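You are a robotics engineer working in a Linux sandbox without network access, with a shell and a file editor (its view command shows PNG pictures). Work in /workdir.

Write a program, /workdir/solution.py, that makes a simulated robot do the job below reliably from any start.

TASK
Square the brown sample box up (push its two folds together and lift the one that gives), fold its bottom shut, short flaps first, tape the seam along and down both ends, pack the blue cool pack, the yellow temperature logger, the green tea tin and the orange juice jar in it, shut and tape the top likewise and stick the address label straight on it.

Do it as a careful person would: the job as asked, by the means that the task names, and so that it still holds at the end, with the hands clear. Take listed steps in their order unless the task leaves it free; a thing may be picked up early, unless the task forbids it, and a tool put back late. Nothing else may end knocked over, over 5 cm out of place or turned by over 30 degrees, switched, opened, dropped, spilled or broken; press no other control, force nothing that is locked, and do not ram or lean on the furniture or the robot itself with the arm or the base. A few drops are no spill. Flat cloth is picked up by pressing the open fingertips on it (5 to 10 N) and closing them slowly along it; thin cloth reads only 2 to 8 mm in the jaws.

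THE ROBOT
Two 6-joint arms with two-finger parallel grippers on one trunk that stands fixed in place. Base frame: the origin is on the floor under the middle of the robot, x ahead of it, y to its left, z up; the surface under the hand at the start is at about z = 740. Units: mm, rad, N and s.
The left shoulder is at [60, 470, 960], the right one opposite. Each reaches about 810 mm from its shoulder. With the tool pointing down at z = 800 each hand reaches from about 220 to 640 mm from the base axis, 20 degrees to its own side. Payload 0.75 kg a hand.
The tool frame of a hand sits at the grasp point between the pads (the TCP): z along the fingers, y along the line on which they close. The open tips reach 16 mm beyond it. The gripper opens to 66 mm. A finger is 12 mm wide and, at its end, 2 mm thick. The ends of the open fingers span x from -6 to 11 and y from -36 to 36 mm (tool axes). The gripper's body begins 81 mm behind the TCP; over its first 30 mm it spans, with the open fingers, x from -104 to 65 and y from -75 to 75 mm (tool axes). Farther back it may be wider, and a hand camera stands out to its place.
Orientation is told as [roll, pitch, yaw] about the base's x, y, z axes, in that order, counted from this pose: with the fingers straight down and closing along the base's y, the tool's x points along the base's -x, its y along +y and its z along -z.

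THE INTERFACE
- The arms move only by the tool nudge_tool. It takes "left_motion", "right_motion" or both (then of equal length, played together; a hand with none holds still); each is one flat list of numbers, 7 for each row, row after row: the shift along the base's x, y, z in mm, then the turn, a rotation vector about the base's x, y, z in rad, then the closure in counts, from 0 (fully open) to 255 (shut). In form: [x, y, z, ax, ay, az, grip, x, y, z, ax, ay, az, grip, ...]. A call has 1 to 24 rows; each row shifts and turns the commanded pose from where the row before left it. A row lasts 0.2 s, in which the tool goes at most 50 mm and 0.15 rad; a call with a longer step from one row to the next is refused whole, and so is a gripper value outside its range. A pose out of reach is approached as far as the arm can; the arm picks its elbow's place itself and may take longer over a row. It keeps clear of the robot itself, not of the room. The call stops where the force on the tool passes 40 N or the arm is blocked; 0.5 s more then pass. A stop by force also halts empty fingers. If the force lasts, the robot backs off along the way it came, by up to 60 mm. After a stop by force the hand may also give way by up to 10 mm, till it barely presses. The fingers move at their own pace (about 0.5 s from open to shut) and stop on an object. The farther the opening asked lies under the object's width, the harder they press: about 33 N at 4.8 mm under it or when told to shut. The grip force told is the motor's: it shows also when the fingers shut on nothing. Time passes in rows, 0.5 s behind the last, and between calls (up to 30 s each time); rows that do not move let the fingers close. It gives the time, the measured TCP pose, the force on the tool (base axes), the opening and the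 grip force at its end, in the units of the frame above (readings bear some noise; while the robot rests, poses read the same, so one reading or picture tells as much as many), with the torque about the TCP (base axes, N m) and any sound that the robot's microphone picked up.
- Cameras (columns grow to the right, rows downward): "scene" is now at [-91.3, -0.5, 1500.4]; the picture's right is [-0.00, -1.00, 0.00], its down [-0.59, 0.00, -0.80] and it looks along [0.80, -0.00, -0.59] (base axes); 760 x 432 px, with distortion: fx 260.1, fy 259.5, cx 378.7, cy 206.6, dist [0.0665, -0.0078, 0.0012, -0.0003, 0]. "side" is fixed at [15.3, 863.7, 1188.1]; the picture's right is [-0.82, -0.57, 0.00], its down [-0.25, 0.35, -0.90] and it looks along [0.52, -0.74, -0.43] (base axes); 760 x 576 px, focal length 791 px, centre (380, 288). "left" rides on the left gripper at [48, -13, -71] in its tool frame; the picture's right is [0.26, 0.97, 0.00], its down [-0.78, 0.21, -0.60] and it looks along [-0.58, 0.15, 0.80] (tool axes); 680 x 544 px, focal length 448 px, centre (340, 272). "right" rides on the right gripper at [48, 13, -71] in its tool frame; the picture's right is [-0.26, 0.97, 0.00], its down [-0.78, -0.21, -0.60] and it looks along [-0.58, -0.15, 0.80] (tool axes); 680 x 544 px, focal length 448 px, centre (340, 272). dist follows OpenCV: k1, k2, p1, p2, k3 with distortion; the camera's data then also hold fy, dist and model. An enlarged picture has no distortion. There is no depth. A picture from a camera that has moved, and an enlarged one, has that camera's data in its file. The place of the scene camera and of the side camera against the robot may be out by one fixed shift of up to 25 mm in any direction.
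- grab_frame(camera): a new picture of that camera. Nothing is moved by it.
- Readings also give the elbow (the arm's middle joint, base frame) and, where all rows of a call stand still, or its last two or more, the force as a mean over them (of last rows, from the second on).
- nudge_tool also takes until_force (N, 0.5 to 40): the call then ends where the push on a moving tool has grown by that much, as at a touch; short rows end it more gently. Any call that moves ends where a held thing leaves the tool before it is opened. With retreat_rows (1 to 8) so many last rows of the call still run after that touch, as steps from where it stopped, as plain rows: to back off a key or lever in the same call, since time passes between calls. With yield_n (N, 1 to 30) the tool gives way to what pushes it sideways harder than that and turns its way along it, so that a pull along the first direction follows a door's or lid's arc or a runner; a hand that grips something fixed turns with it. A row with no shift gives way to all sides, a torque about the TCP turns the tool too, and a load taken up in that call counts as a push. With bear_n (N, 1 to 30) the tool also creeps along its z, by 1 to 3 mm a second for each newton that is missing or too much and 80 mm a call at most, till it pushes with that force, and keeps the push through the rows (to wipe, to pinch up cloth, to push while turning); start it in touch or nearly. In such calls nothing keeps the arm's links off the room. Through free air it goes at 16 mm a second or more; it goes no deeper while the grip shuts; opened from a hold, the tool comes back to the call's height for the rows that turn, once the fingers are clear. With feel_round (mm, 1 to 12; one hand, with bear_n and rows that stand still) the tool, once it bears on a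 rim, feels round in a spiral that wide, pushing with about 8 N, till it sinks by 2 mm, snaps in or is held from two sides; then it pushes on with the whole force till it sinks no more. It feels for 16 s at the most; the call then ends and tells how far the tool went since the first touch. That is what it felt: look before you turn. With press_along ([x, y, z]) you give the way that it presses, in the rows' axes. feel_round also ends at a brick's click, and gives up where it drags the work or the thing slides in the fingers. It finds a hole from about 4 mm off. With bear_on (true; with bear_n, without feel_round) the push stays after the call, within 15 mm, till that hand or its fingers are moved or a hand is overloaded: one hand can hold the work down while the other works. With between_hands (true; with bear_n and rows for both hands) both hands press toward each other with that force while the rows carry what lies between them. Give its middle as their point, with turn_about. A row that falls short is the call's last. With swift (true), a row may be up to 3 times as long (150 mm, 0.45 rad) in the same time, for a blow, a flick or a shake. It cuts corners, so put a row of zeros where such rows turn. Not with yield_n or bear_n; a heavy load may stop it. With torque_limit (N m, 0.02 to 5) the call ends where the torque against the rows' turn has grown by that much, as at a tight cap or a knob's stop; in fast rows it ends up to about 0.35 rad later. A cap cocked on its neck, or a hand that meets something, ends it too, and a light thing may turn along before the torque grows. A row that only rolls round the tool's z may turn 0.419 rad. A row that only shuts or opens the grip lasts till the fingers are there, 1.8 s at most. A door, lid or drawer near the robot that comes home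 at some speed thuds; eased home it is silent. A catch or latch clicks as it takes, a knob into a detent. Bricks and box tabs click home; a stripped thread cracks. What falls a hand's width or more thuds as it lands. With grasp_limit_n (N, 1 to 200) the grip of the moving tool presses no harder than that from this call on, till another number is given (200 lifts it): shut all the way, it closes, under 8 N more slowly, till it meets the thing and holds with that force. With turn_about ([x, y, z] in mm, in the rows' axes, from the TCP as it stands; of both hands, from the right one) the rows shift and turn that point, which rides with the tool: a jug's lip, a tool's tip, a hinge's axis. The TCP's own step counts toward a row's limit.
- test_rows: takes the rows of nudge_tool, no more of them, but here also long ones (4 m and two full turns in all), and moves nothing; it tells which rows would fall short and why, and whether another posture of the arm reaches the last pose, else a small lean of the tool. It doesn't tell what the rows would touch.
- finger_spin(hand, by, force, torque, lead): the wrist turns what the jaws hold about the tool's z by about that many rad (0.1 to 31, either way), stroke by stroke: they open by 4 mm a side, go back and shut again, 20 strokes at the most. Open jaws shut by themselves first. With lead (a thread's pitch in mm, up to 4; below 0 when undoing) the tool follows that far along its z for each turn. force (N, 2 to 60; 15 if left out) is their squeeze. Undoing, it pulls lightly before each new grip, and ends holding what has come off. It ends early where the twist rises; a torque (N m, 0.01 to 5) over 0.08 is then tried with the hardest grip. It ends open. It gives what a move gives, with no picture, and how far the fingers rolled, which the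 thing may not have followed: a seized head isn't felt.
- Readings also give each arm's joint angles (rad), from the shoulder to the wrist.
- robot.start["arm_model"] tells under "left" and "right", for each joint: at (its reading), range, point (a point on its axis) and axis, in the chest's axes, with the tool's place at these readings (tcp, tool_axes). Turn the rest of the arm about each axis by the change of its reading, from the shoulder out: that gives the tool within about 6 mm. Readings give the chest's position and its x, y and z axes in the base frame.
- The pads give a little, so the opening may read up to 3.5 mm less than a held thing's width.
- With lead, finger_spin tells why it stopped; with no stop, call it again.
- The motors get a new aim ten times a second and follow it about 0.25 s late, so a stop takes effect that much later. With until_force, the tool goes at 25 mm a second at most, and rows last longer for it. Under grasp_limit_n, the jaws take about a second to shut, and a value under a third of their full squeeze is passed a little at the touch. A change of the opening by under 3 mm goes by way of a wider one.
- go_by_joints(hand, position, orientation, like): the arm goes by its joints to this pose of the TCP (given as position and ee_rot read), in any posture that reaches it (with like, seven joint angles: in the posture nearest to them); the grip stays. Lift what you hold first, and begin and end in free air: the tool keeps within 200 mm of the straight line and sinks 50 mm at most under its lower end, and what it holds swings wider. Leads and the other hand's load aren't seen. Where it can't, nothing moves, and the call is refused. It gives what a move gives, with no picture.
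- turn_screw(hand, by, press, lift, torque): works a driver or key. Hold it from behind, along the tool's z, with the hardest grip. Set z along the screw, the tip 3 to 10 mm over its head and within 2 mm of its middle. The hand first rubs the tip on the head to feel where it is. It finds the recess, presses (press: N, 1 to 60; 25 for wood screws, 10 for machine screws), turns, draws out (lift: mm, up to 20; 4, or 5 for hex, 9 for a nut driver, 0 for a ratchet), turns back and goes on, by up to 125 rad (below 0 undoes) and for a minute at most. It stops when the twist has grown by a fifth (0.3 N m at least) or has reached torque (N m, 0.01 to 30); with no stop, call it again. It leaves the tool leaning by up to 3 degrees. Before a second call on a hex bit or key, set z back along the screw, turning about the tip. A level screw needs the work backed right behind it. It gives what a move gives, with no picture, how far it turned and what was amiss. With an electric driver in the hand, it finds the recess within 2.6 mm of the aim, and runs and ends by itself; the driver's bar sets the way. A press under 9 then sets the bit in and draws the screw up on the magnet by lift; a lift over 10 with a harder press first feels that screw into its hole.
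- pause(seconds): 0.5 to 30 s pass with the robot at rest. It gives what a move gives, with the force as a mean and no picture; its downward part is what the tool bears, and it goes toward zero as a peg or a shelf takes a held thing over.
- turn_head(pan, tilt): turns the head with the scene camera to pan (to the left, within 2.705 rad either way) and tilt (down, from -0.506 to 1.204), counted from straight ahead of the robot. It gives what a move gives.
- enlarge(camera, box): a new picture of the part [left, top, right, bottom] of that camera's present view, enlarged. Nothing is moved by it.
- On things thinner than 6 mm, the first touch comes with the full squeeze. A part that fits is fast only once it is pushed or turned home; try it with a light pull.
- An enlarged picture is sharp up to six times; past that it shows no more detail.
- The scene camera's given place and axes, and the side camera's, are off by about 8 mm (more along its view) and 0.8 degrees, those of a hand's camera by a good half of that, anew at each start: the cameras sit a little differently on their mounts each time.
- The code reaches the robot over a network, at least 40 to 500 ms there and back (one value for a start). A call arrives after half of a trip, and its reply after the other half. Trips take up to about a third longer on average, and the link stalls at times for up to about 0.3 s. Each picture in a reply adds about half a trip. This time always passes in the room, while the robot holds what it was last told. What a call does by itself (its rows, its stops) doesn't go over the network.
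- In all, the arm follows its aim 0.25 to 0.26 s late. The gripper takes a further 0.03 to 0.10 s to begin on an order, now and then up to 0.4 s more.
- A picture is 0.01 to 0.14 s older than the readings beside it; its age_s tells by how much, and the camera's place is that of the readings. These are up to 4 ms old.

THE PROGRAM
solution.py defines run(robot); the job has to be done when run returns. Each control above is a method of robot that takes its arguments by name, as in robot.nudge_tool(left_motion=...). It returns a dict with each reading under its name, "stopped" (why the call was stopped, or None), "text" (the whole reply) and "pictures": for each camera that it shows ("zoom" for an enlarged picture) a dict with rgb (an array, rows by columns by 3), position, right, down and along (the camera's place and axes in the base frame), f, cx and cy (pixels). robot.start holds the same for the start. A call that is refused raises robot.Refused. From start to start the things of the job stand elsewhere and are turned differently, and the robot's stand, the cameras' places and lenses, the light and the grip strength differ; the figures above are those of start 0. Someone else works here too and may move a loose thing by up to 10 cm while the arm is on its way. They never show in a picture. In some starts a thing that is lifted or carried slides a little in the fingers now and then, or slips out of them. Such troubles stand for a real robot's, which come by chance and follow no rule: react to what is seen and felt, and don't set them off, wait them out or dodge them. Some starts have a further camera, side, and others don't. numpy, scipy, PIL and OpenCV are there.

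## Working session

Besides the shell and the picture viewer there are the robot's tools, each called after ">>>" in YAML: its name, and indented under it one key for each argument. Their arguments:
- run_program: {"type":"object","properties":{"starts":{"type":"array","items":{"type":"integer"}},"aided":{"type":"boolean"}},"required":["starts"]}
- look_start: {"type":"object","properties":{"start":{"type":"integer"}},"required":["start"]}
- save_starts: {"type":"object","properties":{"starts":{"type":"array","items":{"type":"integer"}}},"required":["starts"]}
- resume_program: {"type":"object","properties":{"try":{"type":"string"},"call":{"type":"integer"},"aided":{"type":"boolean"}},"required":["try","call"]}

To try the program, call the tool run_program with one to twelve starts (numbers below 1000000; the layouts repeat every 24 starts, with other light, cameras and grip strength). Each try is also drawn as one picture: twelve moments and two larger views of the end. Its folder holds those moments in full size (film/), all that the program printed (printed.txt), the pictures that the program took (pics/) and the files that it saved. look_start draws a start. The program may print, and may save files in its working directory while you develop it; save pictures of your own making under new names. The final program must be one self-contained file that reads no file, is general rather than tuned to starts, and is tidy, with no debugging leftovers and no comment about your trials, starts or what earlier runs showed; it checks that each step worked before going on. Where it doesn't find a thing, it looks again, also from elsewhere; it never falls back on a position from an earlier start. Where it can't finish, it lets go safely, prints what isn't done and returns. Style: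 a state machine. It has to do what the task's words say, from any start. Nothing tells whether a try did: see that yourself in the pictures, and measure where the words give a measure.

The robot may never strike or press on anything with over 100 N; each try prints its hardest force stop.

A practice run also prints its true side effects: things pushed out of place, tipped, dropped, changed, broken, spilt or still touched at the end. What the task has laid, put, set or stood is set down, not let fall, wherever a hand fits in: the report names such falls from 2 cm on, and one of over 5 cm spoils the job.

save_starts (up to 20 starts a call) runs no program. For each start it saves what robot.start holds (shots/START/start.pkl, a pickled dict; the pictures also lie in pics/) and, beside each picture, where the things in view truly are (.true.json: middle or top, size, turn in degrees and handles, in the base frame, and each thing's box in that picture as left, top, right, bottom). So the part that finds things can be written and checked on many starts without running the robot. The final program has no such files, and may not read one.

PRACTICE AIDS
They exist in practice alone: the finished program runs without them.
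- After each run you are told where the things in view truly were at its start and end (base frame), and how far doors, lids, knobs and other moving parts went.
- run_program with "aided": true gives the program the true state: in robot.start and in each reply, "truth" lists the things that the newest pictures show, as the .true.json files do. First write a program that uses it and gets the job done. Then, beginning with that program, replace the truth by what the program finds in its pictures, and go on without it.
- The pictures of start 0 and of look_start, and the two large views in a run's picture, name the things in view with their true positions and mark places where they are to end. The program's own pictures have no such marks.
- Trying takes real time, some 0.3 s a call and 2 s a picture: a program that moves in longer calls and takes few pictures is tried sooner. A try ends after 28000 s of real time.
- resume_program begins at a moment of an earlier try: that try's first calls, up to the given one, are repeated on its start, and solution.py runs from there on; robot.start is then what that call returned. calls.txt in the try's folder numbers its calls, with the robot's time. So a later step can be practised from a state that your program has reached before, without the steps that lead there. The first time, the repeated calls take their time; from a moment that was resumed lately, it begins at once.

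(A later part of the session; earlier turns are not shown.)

```bash
cd /workdir && wc src/*.py && cat b dryall dry.py
```

```text
   134    418   3254 src/10_geometry.py
   395   2454  20562 src/20_arm.py
   164    902   7852 src/30_vision.py
   144   1032   7461 src/40_calibrate.py
   285   1957  15335 src/50_things.py
   123    848   5544 src/55_paths.py
   832   4724  42403 src/60_job.py
  2077  12335 102411 total
#!/bin/bash
# b [experiment.py] : build solution.py (final form without argument) and dev/lib.py
cd /workdir
python3 - "$@" <<'P'
import sys,glob
src='\n\n\n'.join(open(f).read().strip('\n') for f in sorted(glob.glob('src/*.py')))+'\n'
open('dev/lib.py','w').write(src+open('dev/off.py').read())
if len(sys.argv)>1: src+=open('dev/tail.py').read()+''.join(open(f).read() for f in sys.argv[1:])
compile(src,'solution.py','exec'); open('solution.py','w').write(src)
P
#!/bin/bash
cd /workdir; export OMP_NUM_THREADS=1 OPENBLAS_NUM_THREADS=1; for i in ${@:-$(seq 0 23)}; do echo $i; done | xargs -P2 -I{} sh -c 'o=$(./dry.py {}); echo {} jumps $(echo "$o" | grep -c JUMP) $(echo "$o" | grep -v JUMP | cut -c1-250)' | sort -n | awk "!/dry ok/ || /Trouble|EXC/" | head -${N:-8}
#!/usr/bin/env python3
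"""dry.py START [checkpoint-tag]: runs solution.py (dev build) on a purely kinematic stand-in, to catch slips and reach problems."""
import sys,os,pickle,glob,json,runpy,numpy as np
from scipy.spatial.transform import Rotation
D='/tmp/dry/'+sys.argv[1]; os.makedirs(D,exist_ok=True); os.chdir(D)
G={'__name__':'sol'}; exec(compile(open('/workdir/solution.py').read(),'/workdir/solution.py','exec'),G)
st=int(sys.argv[1]); tag=sys.argv[2] if len(sys.argv)>2 else None
class Fake:
    class Refused(Exception): pass
    floor={}
    def __init__(s):
        s.start=pickle.load(open(f'/workdir/shots/{st%24}/start.pkl','rb')); s.r=dict(s.start); s.A={h:G['Arm'](h,s.start) for h in('left','right')}; s.c={h:a.command for h,a in s.A.items()}
        s.truth=[t for f in glob.glob(f'/workdir/shots/{st%24}/pics/*.true.json') for t in json.load(open(f))['things']]; s.start['truth']=s.truth
    def rep(s,p={}): return dict(s.r,pictures=p,text='time',stopped=None,truth=s.truth)
    def nudge_tool(s,**k):
        for h,a in s.A.items():
            if h+'_motion' not in k: continue
            if 'rig' in globals(): b=getattr(rig,h); a.pushing,a.load,a.push_point=b.pushing,b.load,b.push_point
            rows=np.reshape(k[h+'_motion'],(-1,7)); assert len(rows)<=24; n=len(rows); q0=a.ideal_joints(s.c[h],a.joints)
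            for w in rows:
                assert np.linalg.norm(w[:3])<=50 and np.linalg.norm(w[3:6])<=.15
                s.c[h]=G['stepped'](s.c[h],w[:6]); q=a.ideal_joints(s.c[h],q0)
                if abs(q-q0).max()>.45: print('JUMP',G['STATE'].get('state'),h,q0,q)
                q0=q; q=q+a.sag(q); a.joints=np.clip(a.joints,q-G['DEAD_BAND'],q+G['DEAD_BAND'])
            T=a.ideal_pose(a.joints); s.r[h+'_position']=list(T[:3,3]); s.r[h+'_ee_rot']=list(Rotation.from_matrix((T@G['DOWN'])[:3,:3]).as_euler('xyz')); s.r[h+'_joint angles']=list(np.insert(a.joints,2,0)); s.r[h+'_grip_width']=max(66*(1-w[6]/255),s.floor.get(h,0))
        s.r['time_s']+=n*.2+.8; return s.rep()
    def go_by_joints(s,hand,position,orientation,like):
        if os.environ.get('J'): print('JOINTS',G['STATE'].get('state'),hand,np.round(s.A[hand].joints,2).tolist(),np.round(np.delete(like,2),2).tolist(),np.round(position),np.round(orientation,3).tolist())
        s.c[hand]=G['pose'](position,Rotation.from_euler('xyz',orientation).as_matrix())@G['DOWN']; s.A[hand].joints=np.delete(like,2); return s.nudge_tool(**{hand+'_motion':[0]*6+[255*(1-s.r[hand+'_grip_width']/66)]})
    def grab_frame(s,camera): return s.rep({camera:s.start['pictures'][camera]})
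    def enlarge(s,camera,box): return s.rep({'zoom':s.start['pictures'][camera]})
    def __getattr__(s,n): return lambda **k:s.rep()
r=Fake(); G['keep']=lambda*a:0; G['mark']=lambda rig,tag,/,**k:print('mark',tag,rig.n,round(rig.t)); G['tr']=lambda*a:0
if os.environ.get('Q','1')=='1': G['show']=lambda*a:0
rig=G['restore'](r); S=G['STATE']
T=G['TRUTH']; flat=G['on_table'](*T['left wall']['centre'][:2],T['inside']['yaw']+90)@G['shift'](0,-120,0)
G['calibrate']=lambda *a:flat; G['spot_flat_box']=lambda *a:flat
if tag:
    if ':' in tag: d=[d for d in G['snaps'](glob.glob('/workdir/runs/%s_start%d/snaps.pkl'%(tag.split(':')[0],st))[0]) if d['n']<=int(tag.split(':')[1])][-1]; print('snapshot at call',d['n'])
    else: d=[d for f in sorted(glob.glob('/workdir/cache/*_*_*.pkl'),key=os.path.getmtime) for d in [pickle.load(open(f,'rb'))] if d['tag']==tag][-1]; d['state']['tag']=tag
    G['apply_snap'](rig,d); tag=S.get('tag')
    for a,x in zip(rig.arms,d['arms']): a.__dict__.update(x); a.bias[:]=0; a.restart(); r.c[a.side]=a.command; r.A[a.side].joints=a.joints
    r.nudge_tool(left_motion=[0]*7,right_motion=[0]*7)
G['DRY']=True
_room=G['room']; BAD=[]
def room(t):
    r=_room(t); t=np.atleast_2d(t)
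    if r<0: BAD.append((round(r,2),t[0],t[len(t)//2],t[-1]))
    return r
G['room']=room
import traceback
def hook(t,e,tb): print('DRY FAIL',repr(e),[(f.name,f.lineno) for f in traceback.extract_tb(tb)[1:]],BAD[-1:] if 'reach' in str(e) else '')
sys.excepthook=hook
G['main'](rig,S,tag); print('dry ok',rig.n,'calls',round(rig.t),'s')
```

```bash
cd /workdir && head -c 29000 src/60_job.py
```

```text
# ---------------------------------------------------------------- looking, taking and carrying

OUT_OF_PLACE = 35.0


class Bench:
    """What is known of the things on the table, and the handling that several steps of the job share."""

    def __init__(self, robot):
        self.rig = Rig(robot)
        self.left, self.right = self.arms = self.rig.arms
        self.box, self.gun, self.label, self.goods = Box(), tape_gun(), Label(), goods()
        self.loose = [*self.goods, self.gun, self.label]
        self.signs = []
        self.held = None
        self.packed = 0             # so many of the goods are in the box
        self.table_edge = 0.0       # the table reaches at least as near as this

    def neighbours(self, but=None):
        return [block for thing in self.loose if thing is not but and thing.frame is not None for block in thing.blocks()] + self.signs

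    def clearance(self, poses, blocks):
        """How far a hand at these poses stays from some blocks."""
        centres = np.vstack([place(T, HAND_BALLS[:, :3]) for T in poses])
        radii = np.tile(HAND_BALLS[:, 3], len(poses))
        return min(((block.distance(centres) - radii).min() for block in blocks), default=100.0)

    def masked(self, view, thing):
        """Marks where the other things are in a picture, so that they are not taken for this one."""
        mask = np.zeros(view.rgb.shape[:2], np.uint8)
        for other in (self.box, self.gun, self.goods[-1]):
            if other is not thing and other in (self.box, *self.loose) and other.frame is not None:
                for part in other.parts(other.shape):
                    points = place(inverse(view.pose) @ other.frame, part)
                    if points[:, 2].min() > 20:
                        paint(mask, view.pixels(points), 1)
        view.shaded = cv2.dilate(mask, np.ones((5, 5), np.uint8)) > 0
        return view

    def close_up(self, points, margin=35):
        return self.rig.head_view(np.vstack([points + margin * way for way in (X, Y, -X, -Y)]))

    def search_views(self):
        """Pictures of the table: from the head, again with the hands out of the way, then from the hands."""
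        yield table_view(self.rig)
        self.hands_away()
        yield table_view(self.rig)
        for arm in self.arms:
            for x, y in ((330, 330), (290, 580), (440, 470), (380, 170)):
                self.swing({arm: shift(x, arm.sign * y, 1060) @ DOWN})
                yield self.rig.hand_view(arm)
            self.swing({arm: rest_pose(arm)})

    def glance(self, thing, arm=None):
        """Measures a thing near where it was, with a hand's camera or else the head's; gives whether it is there."""
        if arm and self.accept(thing, thing.track(self.masked(self.rig.hand_view(arm), thing))):
            return True
        return self.accept(thing, thing.track(self.masked(self.close_up(thing.points()), thing)))

    def search(self, thing):
        for view in self.search_views():
            if self.accept(thing, thing.spot(self.masked(view, thing))):
                self.glance(thing)
                return
        raise Trouble("I cannot find the " + thing.name)

    def see(self, thing):
        if thing.frame is None or not self.glance(thing):
            self.search(thing)

    def finds_in_place(self, thing, goals, arm=None):
        """Brings hands to their goals and measures a thing again; gives whether it has stayed where it was."""
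        before = thing.frame
        self.swing(goals)
        if not self.glance(thing, arm):
            self.search(thing)
            self.swing(goals)
        return thing.off(before) < 15

    @staticmethod
    def accept(thing, fit):
        agreement, frame, shape = fit
        if agreement > 0.5:
            thing.frame, thing.shape = on_table(*frame[:2, 3], wrap(heading(frame[:, 0]) - 10, thing.period) + 10), shape
        return agreement > 0.5

    def look_from(self, arm, eyes, target):
        """A picture of a place by a hand's camera, from that one of the points which the arm reaches best."""
        paths = [[aim(eye, target - eye, X + Y) @ turn(Z, roll) @ turn(X, -10) @ inverse(arm.mount)]
                 for eye in eyes for roll in range(0, 360, 30)]
        self.swing({arm: max(paths, key=lambda path: arm.ease(path)[0] - 0.05 * path[0][2, 2])})
        return self.rig.hand_view(arm)

    def swing(self, goals):
        self.rig.obstacles = self.signs + ([] if self.box.frame is None else self.box.blocks())
        self.rig.swing(goals)

    def hands_away(self):
        self.swing({arm: rest_pose(arm) for arm in self.arms})

    def approach(self, path_for, arms=None):
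        """Brings hands to the starts of their paths, and lays these out anew from where the box then stands."""
        def paths():
            return {arm: path_for(arm.sign) for arm in arms or self.arms}

        for _ in range(3):
            if self.finds_in_place(self.box, paths()):
                return paths()
        raise Trouble("the box does not stay where I saw it")

    def follow(self, paths, first, last=None, **options):
        self.rig.move({arm: path[first:last] for arm, path in paths.items()}, **options)

    def carry(self, course, station):
        """Takes the box by its end walls between both hands, along a course to a station."""
        def path_for(sign):
            holds = course(self.box, sign, station)
            (first, before), (last, after) = [(B @ shift(0, sign * 22, 0) @ hold, B @ shift(0, sign * 40, 0) @ hold)
                                              for B, hold in (holds[0], holds[-1])]
            return [raised(before, 60), first, *(B @ hold for B, hold in holds), last, raised(after, 60)]

        def inward(i):
            line = unit(place(paths[self.right][i], TIP) - place(paths[self.left][i], TIP))
            return {arm: arm.sign * 8.5 * line for arm in self.arms}

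        self.left.opening = self.right.opening = 24
        paths = self.approach(path_for)
        self.follow(paths, 1, 2, free=True)
        self.rig.settle(*self.arms, within=2.5)
        self.follow(paths, 2, 3, speed=40)
        self.rig.press(inward(2))
        for i in range(3, len(paths[self.left]) - 2):
            if np.linalg.norm(place(self.left.now, TIP) - place(self.right.now, TIP)) < 2 * END - 20:
                raise Trouble("the box is not between my hands")
            self.left.push, self.right.push = inward(i).values()
            self.follow(paths, i, i + 1, speed=80, rest=0)
        self.rig.press({arm: np.zeros(3) for arm in self.arms})
        self.box.frame = station
        self.follow(paths, -2, speed=70)

    def pick(self, arm, thing, seats, grips, width, opening, way_up=straight_up, then=()):
        """Grips a thing on the table. Of the ways it may be seated in the grips, the handiest is taken."""
        def path(frame, seat, grip):
            T = frame @ seat @ grip
            look = arm.within_reach(raised(T @ shift(20, 0, -70), 30))
            return [look, T @ shift(0, 0, -40), T, *way_up(T), *(later @ grip for later in then)]

        def handiest(frame):
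            rated = []
            for seat, (rank, grip) in itertools.product(seats, enumerate(grips)):
                poses = path(frame, seat, grip)
                ease = arm.ease(poses)[0]
                wants = min(300 * (ease - 0.05), 0) + min(self.clearance(poses[1:3], self.neighbours(thing) + Thing.blocks(self.box)) - 8, 0)
                rated.append((wants + ease - 100 * (1 - seat[2, 2]) - rank * (thing is self.gun), seat, grip))
            return max(rated, key=lambda option: option[0])

        self.see(thing)
        for _ in range(4):
            for _ in range(2):
                if thing in self.goods[:2] and handiest(thing.frame)[0] < -9:
                    self.draw_aside(arm, thing, lambda frame: handiest(frame)[0])
            _, seat, grip = handiest(thing.frame)
            arm.opening, frame = opening, thing.frame
            if self.finds_in_place(thing, {arm: path(frame, seat, grip)}, arm):
                break
        else:
            raise Trouble("the %s does not stay where I saw it" % thing.name)
        frame = thing.frame @ turn(Z, round(heading((inverse(thing.frame) @ frame)[:, 0]) / thing.period) * thing.period)
        _, before, there = path(frame, seat, grip)[:3]
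        self.rig.move({arm: before}, free=True)
        self.rig.settle(arm, within=2.5)
        self.rig.move({arm: there}, speed=60)
        self.rig.jaws({arm: 0}, 5)
        if abs(arm.width - width) > 5:
            self.rig.jaws({arm: opening})
            raise Trouble("I did not get hold of the " + thing.name)
        miss = step(np.eye(4), inverse(there) @ arm.now) * (1, 0, 1, 0, 1, 0)       # the jaws take up the rest
        self.held = Hold(arm, thing, grip @ stepped(np.eye(4), miss), way_up(there), width)
        if thing.way_home is None or not thing.astray and thing.off(thing.way_home[0]) > OUT_OF_PLACE:
            thing.way_home = [T @ inverse(grip) for T in (there, *way_up(there))]
        self.loose.remove(thing)

    def draw_aside(self, arm, thing, merit):
        """Slides a flat thing that is hard to get at to a better place, with the fingertips on top of it."""
        def room_round(way):
            return min(block.distance(thing.points() + way).min() for block in self.neighbours(thing) + self.box.blocks())

        ways = [length * vec(cos(angle), sin(angle), 0) for length in (45, 90) for angle in range(0, 360, 30)]
        ways = [way for way in ways if min(room_round(way / 2), room_round(way)) > min(room_round(0) - 2, 12)
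                and (thing.points() + way)[:, 0].min() > self.table_edge]
        if not ways:
            return
        way = max(ways, key=lambda way: merit(pose(way) @ thing.frame) - np.linalg.norm(way) / 100)
        top = vec(*thing.frame[:2, 3], thing.points()[:, 2].max() + 3)
        outward = unit((top - arm.shoulder) * (1, 1, 0))
        T = tips(pose(top), (0, 0, 0), outward - Z, np.cross(Z, outward))
        arm.opening = 22
        self.swing({arm: [raised(T, 90), T, pose(way) @ T]})
        self.rig.move({arm: T}, speed=70)
        self.rig.press({arm: -4 * Z})
        self.rig.move({arm: pose(way) @ T}, speed=40)
        arm.push = np.zeros(3)
        self.rig.move({arm: raised(arm.goal, 90)})
        thing.frame = pose(way) @ thing.frame
        self.see(thing)

    def lift(self, weight, more_balls=()):
        hold = self.held
        balls = np.array([*((*part.mean(0), np.ptp(part, axis=0).max() / 2) for part in hold.thing.solids), *more_balls])
        balls[:, :3] = place(inverse(hold.grip), balls[:, :3])
        hold.arm.load, hold.arm.load_balls = (weight, balls[:len(hold.thing.solids), :3].mean(0)), balls
        self.rig.move({hold.arm: hold.way_up}, speed=80, rate=25)
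        hold.check()

    def see_held(self, part):
        """Measures by a part of the held thing how it sits in the fingers, in which it may have slid or swivelled."""
        hold, arm = self.held, self.held.arm
        guesses = [arm.now @ turn(Y, swivel) @ inverse(hold.first_grip) @ shift(slide, 0, 0) for swivel in (0, -12, -25) for slide in (0, 25)]
        view = self.close_up(np.vstack([place(guess, part[1]) for guess in guesses]), 50)
        model = Thing(hold.thing.name, 360, part)
        agreement, frame, _ = max((model.fit([view], guess, IN_HAND, (24, 14, 8, 4)) for guess in guesses), key=lambda fit: fit[0])
        if agreement > 0.6:
            hold.grip = inverse(frame) @ arm.now
        return agreement > 0.6

    def set_down(self, T):
        """Lowers the hand with the held thing to this pose, and lets the thing go."""
        hold, arm = self.held, self.held.arm
        self.rig.move({arm: raised(T, -1.5)}, speed=50, rate=25)
        hold.check()
        self.unload()
        self.rig.jaws({arm: min(arm.width + 14, OPENING)})
        self.rig.move({arm: T @ shift(0, 0, -35)}, speed=60)

    def unload(self):
        self.held = None
        for arm in self.arms:
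            arm.load, arm.load_balls, arm.push_point = (0.0, np.zeros(3)), np.zeros((0, 4)), TIP

    def put_back(self):
        """Takes the held thing back the way it came."""
        arm, thing = self.held.arm, self.held.thing
        grip = pose(self.held.grip[:3, 3], self.held.first_grip[:3, :3])
        way = [pose(5 * unit((arm.shoulder - T[:3, 3]) * (1, 1, 0))) @ T @ grip for T in thing.way_home]
        self.swing({arm: way[::-1]})
        self.rig.move({arm: way[:0:-1]}, speed=80, rate=25)
        self.set_down(way[0])
        thing.frame = on_table(*thing.way_home[0][:2, 3], heading(thing.way_home[0][:, 0]))
        self.mislay(thing)
        self.rig.move({arm: arm.within_reach(raised(way[0] @ shift(0, 0, -70), 30))})

    def lay_down(self):
        """Lowers the held thing where it is till it touches, and lets it go."""
        arm = self.held.arm
        with suppress(Trouble):
            self.rig.move({arm: raised(arm.goal, TABLE + 30 - arm.goal[2, 3])}, speed=25, until_force=6)
        self.mislay(self.held.thing)
        self.unload()
        self.rig.jaws({arm: OPENING})

    def mislay(self, thing):
        thing.astray = True
        if thing not in self.loose:
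            self.loose.append(thing)

    def station(self, yaw):
        """A place for the upright box that both hands reach and that has room round it."""
        def merit(at):
            free = min((block.distance(vec(*at, TABLE + 10)) for block in self.neighbours()), default=300)
            return min(free, 185) + min(at[0] - self.table_edge - SIDE, 0) - 0.3 * np.linalg.norm(at - best)

        packing = self.box.stage == "top" and self.packed < len(self.goods)
        best = vec(366, 40) if packing else vec(356, -30) if yaw else vec(376, 10)
        return on_table(*max(itertools.product(range(356, 397, 10), range(-50, 51, 10)), key=merit), yaw)

    def bring_box(self, yaw, slack=22):
        """Sees to it that the upright box stands at its station, turned so far."""
        for _ in range(4):
            self.see(self.box)
            station = self.station(yaw)
            off = inverse(station) @ self.box.frame
            if np.linalg.norm(off[:3, 3]) < slack and abs(heading(off[:, 0])) < 6:
                return
            lag = 0.025 * self.packed                               # the filled box trails the hands
            self.carry(shifting, station @ turn(Z, -lag * heading(off[:, 0])))
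        raise Trouble("I cannot bring the box to its place")


class Hold:
    """A thing in a hand: the tool's pose in the thing's frame, and the hand's way up from where it took the thing."""

    def __init__(self, arm, thing, grip, way_up, width):
        self.arm, self.thing, self.way_up, self.width = arm, thing, way_up, width
        self.grip = self.first_grip = grip

    def has_stayed(self, slide, swivel):
        """Whether the thing has moved in the fingers by less than so many mm and degrees."""
        change = step(self.first_grip, self.grip)
        return np.linalg.norm(change[:3]) < slide and np.degrees(np.linalg.norm(change[3:])) < swivel

    def check(self):
        if self.arm.width < self.width - 8:
            raise Slip("the %s slipped out of my fingers" % self.thing.name)


# ---------------------------------------------------------------- the job

PACKING = (                     # place across the box, height over its floor, yaw; grip height and lean; width, weight
    (-5, 0, 90, 21, 20, 54, 1.4), (-5, 24, 90, 20, 20, 40, 0.6), (60, -3, 165, 26, 30, 54, 0.8), (-66, -3, 0, 33, 24, 44, 1.2))
TAPING_COURSE = ((-180, 20, 125), (-160, -36, 148), (-130, 4, 158), (-110, 12, 88), (0, 12, 80), (128, 12, 66), (137, 0, 0), (130, -38, 12))
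LABEL_PLACE = shift(-45, 0, TOP) @ turn(Z, -90)
STEPS = ("square the box up", "shut and tape its bottom", *("pack the " + thing.name for thing in goods()),
         "shut and tape its top", "stick the label on straight")
FALLBACK = {                    # where the job is taken up after trouble in a state, if not in the same one
    "square_up": "check_stance", "stand_up": "check_stance", "fold_long_flaps": "fold_short_flaps",
    "take_gun": "hold_shut", "check_gun": "hold_shut", "tape": "return_gun", "fetch_gun": "return_gun",
    "check_tape": "hold_shut", "turn_over": "check_turned", "pack": "check_packed", "check_packed": "pack",
    "lay_label": "check_label", "check_label": "take_label"}


class Job(Bench):
    """The state machine: each state is a method that gives the name of the next."""

    def __init__(self, robot):
        super().__init__(robot)
        self.state = "survey"
        self.to_do = list(STEPS)
        self.visits = Counter()
        self.site = None            # where the box is to lie once it is square

    def survey(self):
        self.hands_away()
        self.rig.face_table()
        flat = next((flat for flat in map(spot_flat_box, self.search_views()) if flat is not None), None)
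        if flat is None:
            raise Trouble("I cannot find the flat box")
        self.box.frame = calibrate(self.rig, flat) @ shift(0, WIDTH / 2, 0)
        view = table_view(self.rig)
        self.signs = spot_signs(view)
        for thing in self.loose[::-1]:
            if not self.accept(thing, thing.spot(self.masked(view, thing))):
                self.see(thing)
        self.table_edge = min(self.box.points()[:, 0].min() + 15, *(thing.points()[:, 0].min() for thing in self.loose))
        return "make_room"

    def squaring_merit(self, frame):
        """How well both hands get at the flat box if it lies in this frame."""
        box = Box()
        box.frame, box.shape = frame @ shift(0, -SLIDE, 0), vec(86, 0, 0, 0, 0)
        merits = [2 * (19 - abs(heading(frame[:, 0])))]
        for arm in self.arms:
            poses = [on_fold(frame, arm.sign, 2, 5), on_fold(frame, arm.sign, 42), on_fold(box.frame, arm.sign, 90)]
            poses += [raised(poses[0], 100), raised(box.centre @ shift(0, arm.sign * 40, 0) @ on_end(arm.sign, 0, 90, 28), 80)]
            poses += [on_fold(box.frame, -1, angle) for angle in (108, 132) if arm is self.right]
            merits += [self.clearance(poses, self.neighbours()) - 3, 2 * (self.clearance(poses, [BASE_PLATE]) - 8),
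                       poses[0][0, 3] - self.table_edge - 60,
                       min(590 - np.linalg.norm(place(T, -HAND * Z) - arm.shoulder) for T in poses)]
        return np.minimum(merits, 0).sum()

    def make_room(self):
        """Slides the flat box to where there is room for the fingers beside its folds."""
        def room_round(frame):
            return min(block.distance(place(frame, outline)).min() for block in self.neighbours())

        self.box.shape[0], self.box.play[0] = 2, 0
        self.see(self.box)
        start, outline = self.box.frame, flat_box_edges(False).points[::3] - WIDTH / 2 * Y
        middle, yaw = place(start, (0, -WIDTH / 2, 0)), heading(start[:, 0])
        least, best = min(room_round(start) - 2, 5), (self.squaring_merit(start) + 3, None)
        for x, y, angle in itertools.product(range(-120, 61, 20), range(-50, 51, 10), (0, -yaw / 3, -yaw * 2 / 3, -6, 6)):
            effort, frame = 0.03 * np.hypot(x, y) + 0.1 * abs(angle), shift(x, y, 0) @ turn(Z, angle, middle) @ start
            if -effort > best[0] and place(frame, outline)[:, 0].min() > min(190, self.table_edge - 20) and min(map(room_round, between(start, frame, 3))) > least:
                best = max(best, (self.squaring_merit(frame) - effort, frame), key=lambda pair: pair[0])
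        if best[1] is not None:
            self.left.opening = self.right.opening = 50
            paths = self.approach(lambda sign: [on_flat_box(self.box.frame, sign, 100), on_flat_box(self.box.frame, sign),
                                                on_flat_box(best[1], sign), on_flat_box(best[1], sign, 100)])
            self.follow(paths, 1, 2, speed=80)
            self.rig.press({arm: -4 * Z for arm in self.arms})
            self.follow(paths, 2, 3, speed=50, rate=15)
            self.rig.press({arm: np.zeros(3) for arm in self.arms})
            self.follow(paths, 3)
            self.box.frame = best[1]
            self.see(self.box)
        self.site = self.box.frame @ shift(0, -SLIDE, 0)
        return "square_up"

    def open_corners(self, angle, force, down, speed, over=0.0, slide=0.0):
        """Lifts the right fold till the corners stand at this angle, while both hands push the folds together."""
        box, along = self.box, self.box.frame[:3, 1]
        self.left.push = -force * along - down * Z
        self.right.push = force * along - min(angle / 10, 3) * Z
        count = int(abs(angle - box.shape[0]) / 3) + 1
        stops = [(box.frame @ shift(0, -way, 0), corner) for way, corner in np.linspace((0, box.shape[0]), (slide, angle), count + 1)[1:]]
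        self.rig.move({arm: [raised(on_fold(frame, arm.sign, corner), over * (arm is self.right)) for frame, corner in stops]
                       for arm in self.arms}, speed=speed)
        box.frame, box.shape[0] = stops[-1]

    def take_folds(self, over=0.0):
        """Sets the fingertips against both folds of the lying box, the right one so much higher."""
        box = self.box
        back = 5 + box.shape[0] / 6
        paths = self.approach(lambda sign: [raised(on_fold(box.frame, sign, box.shape[0], back), height) for height in (100, 14, 0)])
        self.follow(paths, 1, 2, speed=70, free=True)
        self.rig.settle(*self.arms, within=2.5)
        self.left.push = -3 * Z
        self.rig.move({arm: raised(path[2], over * (arm is self.right)) for arm, path in paths.items()}, speed=30)
        box.frame = box.frame @ shift(0, back, 0)
        self.rig.move({self.right: raised(on_fold(box.frame, -1, box.shape[0], -2), over)}, speed=30)
        return paths

    def open_flat_box(self):
        """Squeezes the flat box and lifts its right fold, till that gives."""
        def span():
            return np.linalg.norm(place(left.now, TIP) - place(right.now, (4, -33, 8)))

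        box, left, right = self.box, self.left, self.right
        for over in (0, 0, 8, 0, 6, 0, 10, 0):        # pushing level with the fold loosens a box that stays flat
            paths = self.take_folds(over)
            self.rig.press({left: -19 * box.frame[:3, 1] - 4 * Z, right: 20 * box.frame[:3, 1] - 1.5 * Z})
            flat = span()
            self.open_corners(12, 20, 4, 15, over)
            self.open_corners(30, 12, 2, 25, over)
            if span() < flat - 4 and not over:
                return
            self.open_corners(2, 3, 2, 40, over)
            left.push = right.push = np.zeros(3)
            self.rig.move({arm: path[::-1] for arm, path in paths.items()}, speed=70)
        raise Trouble("the box stays flat")

    def square_up(self):
        box, rig, left, right = self.box, self.rig, self.left, self.right
        left.opening = right.opening = OPENING
        if box.shape[0] < 20:
            box.shape[0] = 2
            self.open_flat_box()
        else:
            self.take_folds()
        box.play[0] = 20
        self.open_corners(max(45, box.shape[0]), 4, 0, 50)
        self.open_corners(95, 2.5, 0, 50, slide=max(place(inverse(self.site), box.frame[:3, 3])[1], 0))
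        right.push = -3 * Z
        rig.move({right: raised(right.goal, -5)}, rest=2)
        left.push = np.zeros(3)
        rig.move({left: [pose(box.frame[:3, 1:3] @ way) @ left.goal for way in ((25, 25), (100, 100), (180, 160))]}, speed=80)
        rig.move({right: [on_fold(box.frame, -1, angle) for angle in range(104, 137, 4)]}, speed=60)
        rig.call("pause", seconds=6.5)              # held past square, the creases take a set
        right.push = np.zeros(3)
        rig.move({right: [on_right_wall(box.frame, angle) for angle in range(130, 75, -3)]}, speed=45)
        rig.move({right: [raised(on_right_wall(box.frame @ shift(0, -25, 0), 76), height) for height in (10, 70)]})
        box.shape[0] = 88
        self.see(box)
        if box.shape[0] < 73:
            raise Trouble("the box sprang back to %.0f degrees" % box.shape[0])
        return "stand_up"

    def stand_up(self):
        self.carry(standing_up, self.station(0))
        self.box.stage, self.box.shape, self.box.play = "bottom", vec(88, 0, 0, 0, 0), vec(10, 0, 0, 0, 0)
        return "check_stance"

    def check_stance(self):
        """Sees whether the open box lies flat, lies square or stands, and goes on from there."""
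        box, fits = self.box, []
        self.hands_away()
        view = self.masked(self.close_up(box.points(), 150), box)
        for box.stage in ("lying", "bottom"):
            box.shape, box.play = vec(88, 0, 0, 0, 0), vec(10 if box.stage == "bottom" else 20, 0, 0, 0, 0)
            fits.append((box.spot(view), box.stage, box.play))
        fit, box.stage, box.play = max(fits, key=lambda stance: stance[0][0])
        if not self.accept(box, fit):
            self.search(box)
        if box.stage == "bottom":
            self.to_do.pop(0)
            return "fold_short_flaps"
        return "stand_up" if box.shape[0] > 73 else "square_up" if box.shape[0] > 20 else "make_room"

    def fold_short_flaps(self):
        """Folds them far past level, so that they lie level once they have sprung back."""
        box = self.box
        self.bring_box(0, 40)
        self.left.opening = self.right.opening = 20
        paths = self.approach(lambda sign: [raised(on_short_flap(box.centre, sign, -35), 50)]
                              + [on_short_flap(box.centre, sign, angle) for angle in range(-20, 171, 10)])
        self.follow(paths, 1, 2, free=True)
        self.follow(paths, 2, speed=70)
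        self.rig.move({arm: path[:11:-1] + [raised(path[10], 100)] for arm, path in paths.items()})
        box.shape[3:], box.play[3:] = 88, 0
        return "fold_long_flaps"

    def fold_long_flaps(self):
        box = self.box
        self.bring_box(TAPING_YAW)
        view = self.masked(self.close_up(box.points(), 60), box)
        if max(box.stands_out(view, flap, 0) for flap in (3, 4)) > 0.7 and self.tries() < 3:
            raise Trouble("a short flap still stands up")
        self.left.opening = self.right.opening = 0
        angles = np.linspace(box.shape[1:3].min() - 18, 90, 14)
        paths = self.approach(lambda sign: [raised(on_long_flap(box.centre, sign, angles[0] - 20), 60)]
                              + [on_long_flap(box.centre, sign, angle) for angle in angles])
        self.follow(paths, 1, 2, free=True)
        for first, last in ((2, 10), (10, None)):
            self.follow(paths, first, last, speed=60)
            if max(np.linalg.norm(arm.trail()) for arm in self.arms) > 32:
                raise Trouble("a long flap does not go down")
        self.rig.press({arm: -7 * Z for arm in self.arms})
        self.left.push = self.right.push = np.zeros(3)
        self.rig.move({arm: path[:7:-1] + [raised(path[6], 70)] for arm, path in paths.items()}, speed=70)
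        box.shape[1:3], box.play[1:3] = 47, 20
        return "hold_shut"

    def hold_shut(self):
        box, left = self.box, self.left
        left.opening = OPENING
        self.swing({self.right: rest_pose(self.right)})
        paths = self.approach(lambda sign: [astride_seam(box.top, height) for height in (110, 80, 4)], [left])
        self.follow(paths, 1, 2, free=True)
        self.rig.settle(left)
        self.follow(paths, 2, speed=50)
        self.rig.press({left: -14 * Z})
        box.shape[:], box.play[:] = 90, 0
        if abs(left.trail()[2]) > 14 or not self.glance(box):
            raise Trouble("the flaps are not shut under my hand")
        box.play[1:3] = 25
        return "take_gun"

    def lift_gun(self, then=()):
        if not self.held:
            seats = [turn(X, lean, GUN_GRIP[:3, 3]) for lean in range(0, 19, 2)]
            self.pick(self.right, self.gun, seats, [GUN_GRIP @ turn(Y, tilt) for tilt in (0, 5, 10)], 22, 50, on_edge, then)
            self.lift(4.3, [(*ROLLER - 15 * X, 35)])

    def take_gun(self):
        self.lift_gun([gun_at(self.box.top, *stop) for stop in TAPING_COURSE])
        return "check_gun"

    def check_gun(self):
        self.swing({self.right: [gun_at(self.box.top, *stop) @ self.held.first_grip for stop in TAPING_COURSE]})
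        self.held.check()
        if (self.see_held(gun_handle()) and self.held.has_stayed(14, 16)) or self.tries() % 3 == 0:
            return "tape"
        self.put_back()
        return "take_gun"

    def roller(self):
        """Where the gun's roller is: along the seam and over it. As its nose is held back, the gun pries the jaws apart."""
        grip, pried = self.held.grip, self.right.width - self.held.width
        twisted = turn(Z, np.interp(pried, (0.3, 0.7, 1.5, 4), (0, 4, 7, 14)), grip[:3, 3])
        return place(inverse(self.box.top) @ self.right.now @ inverse(grip) @ twisted, ROLLER)[::2]

    def roll(self, *stops, push=(0, 0), **options):
        """Leads the roller thro
```

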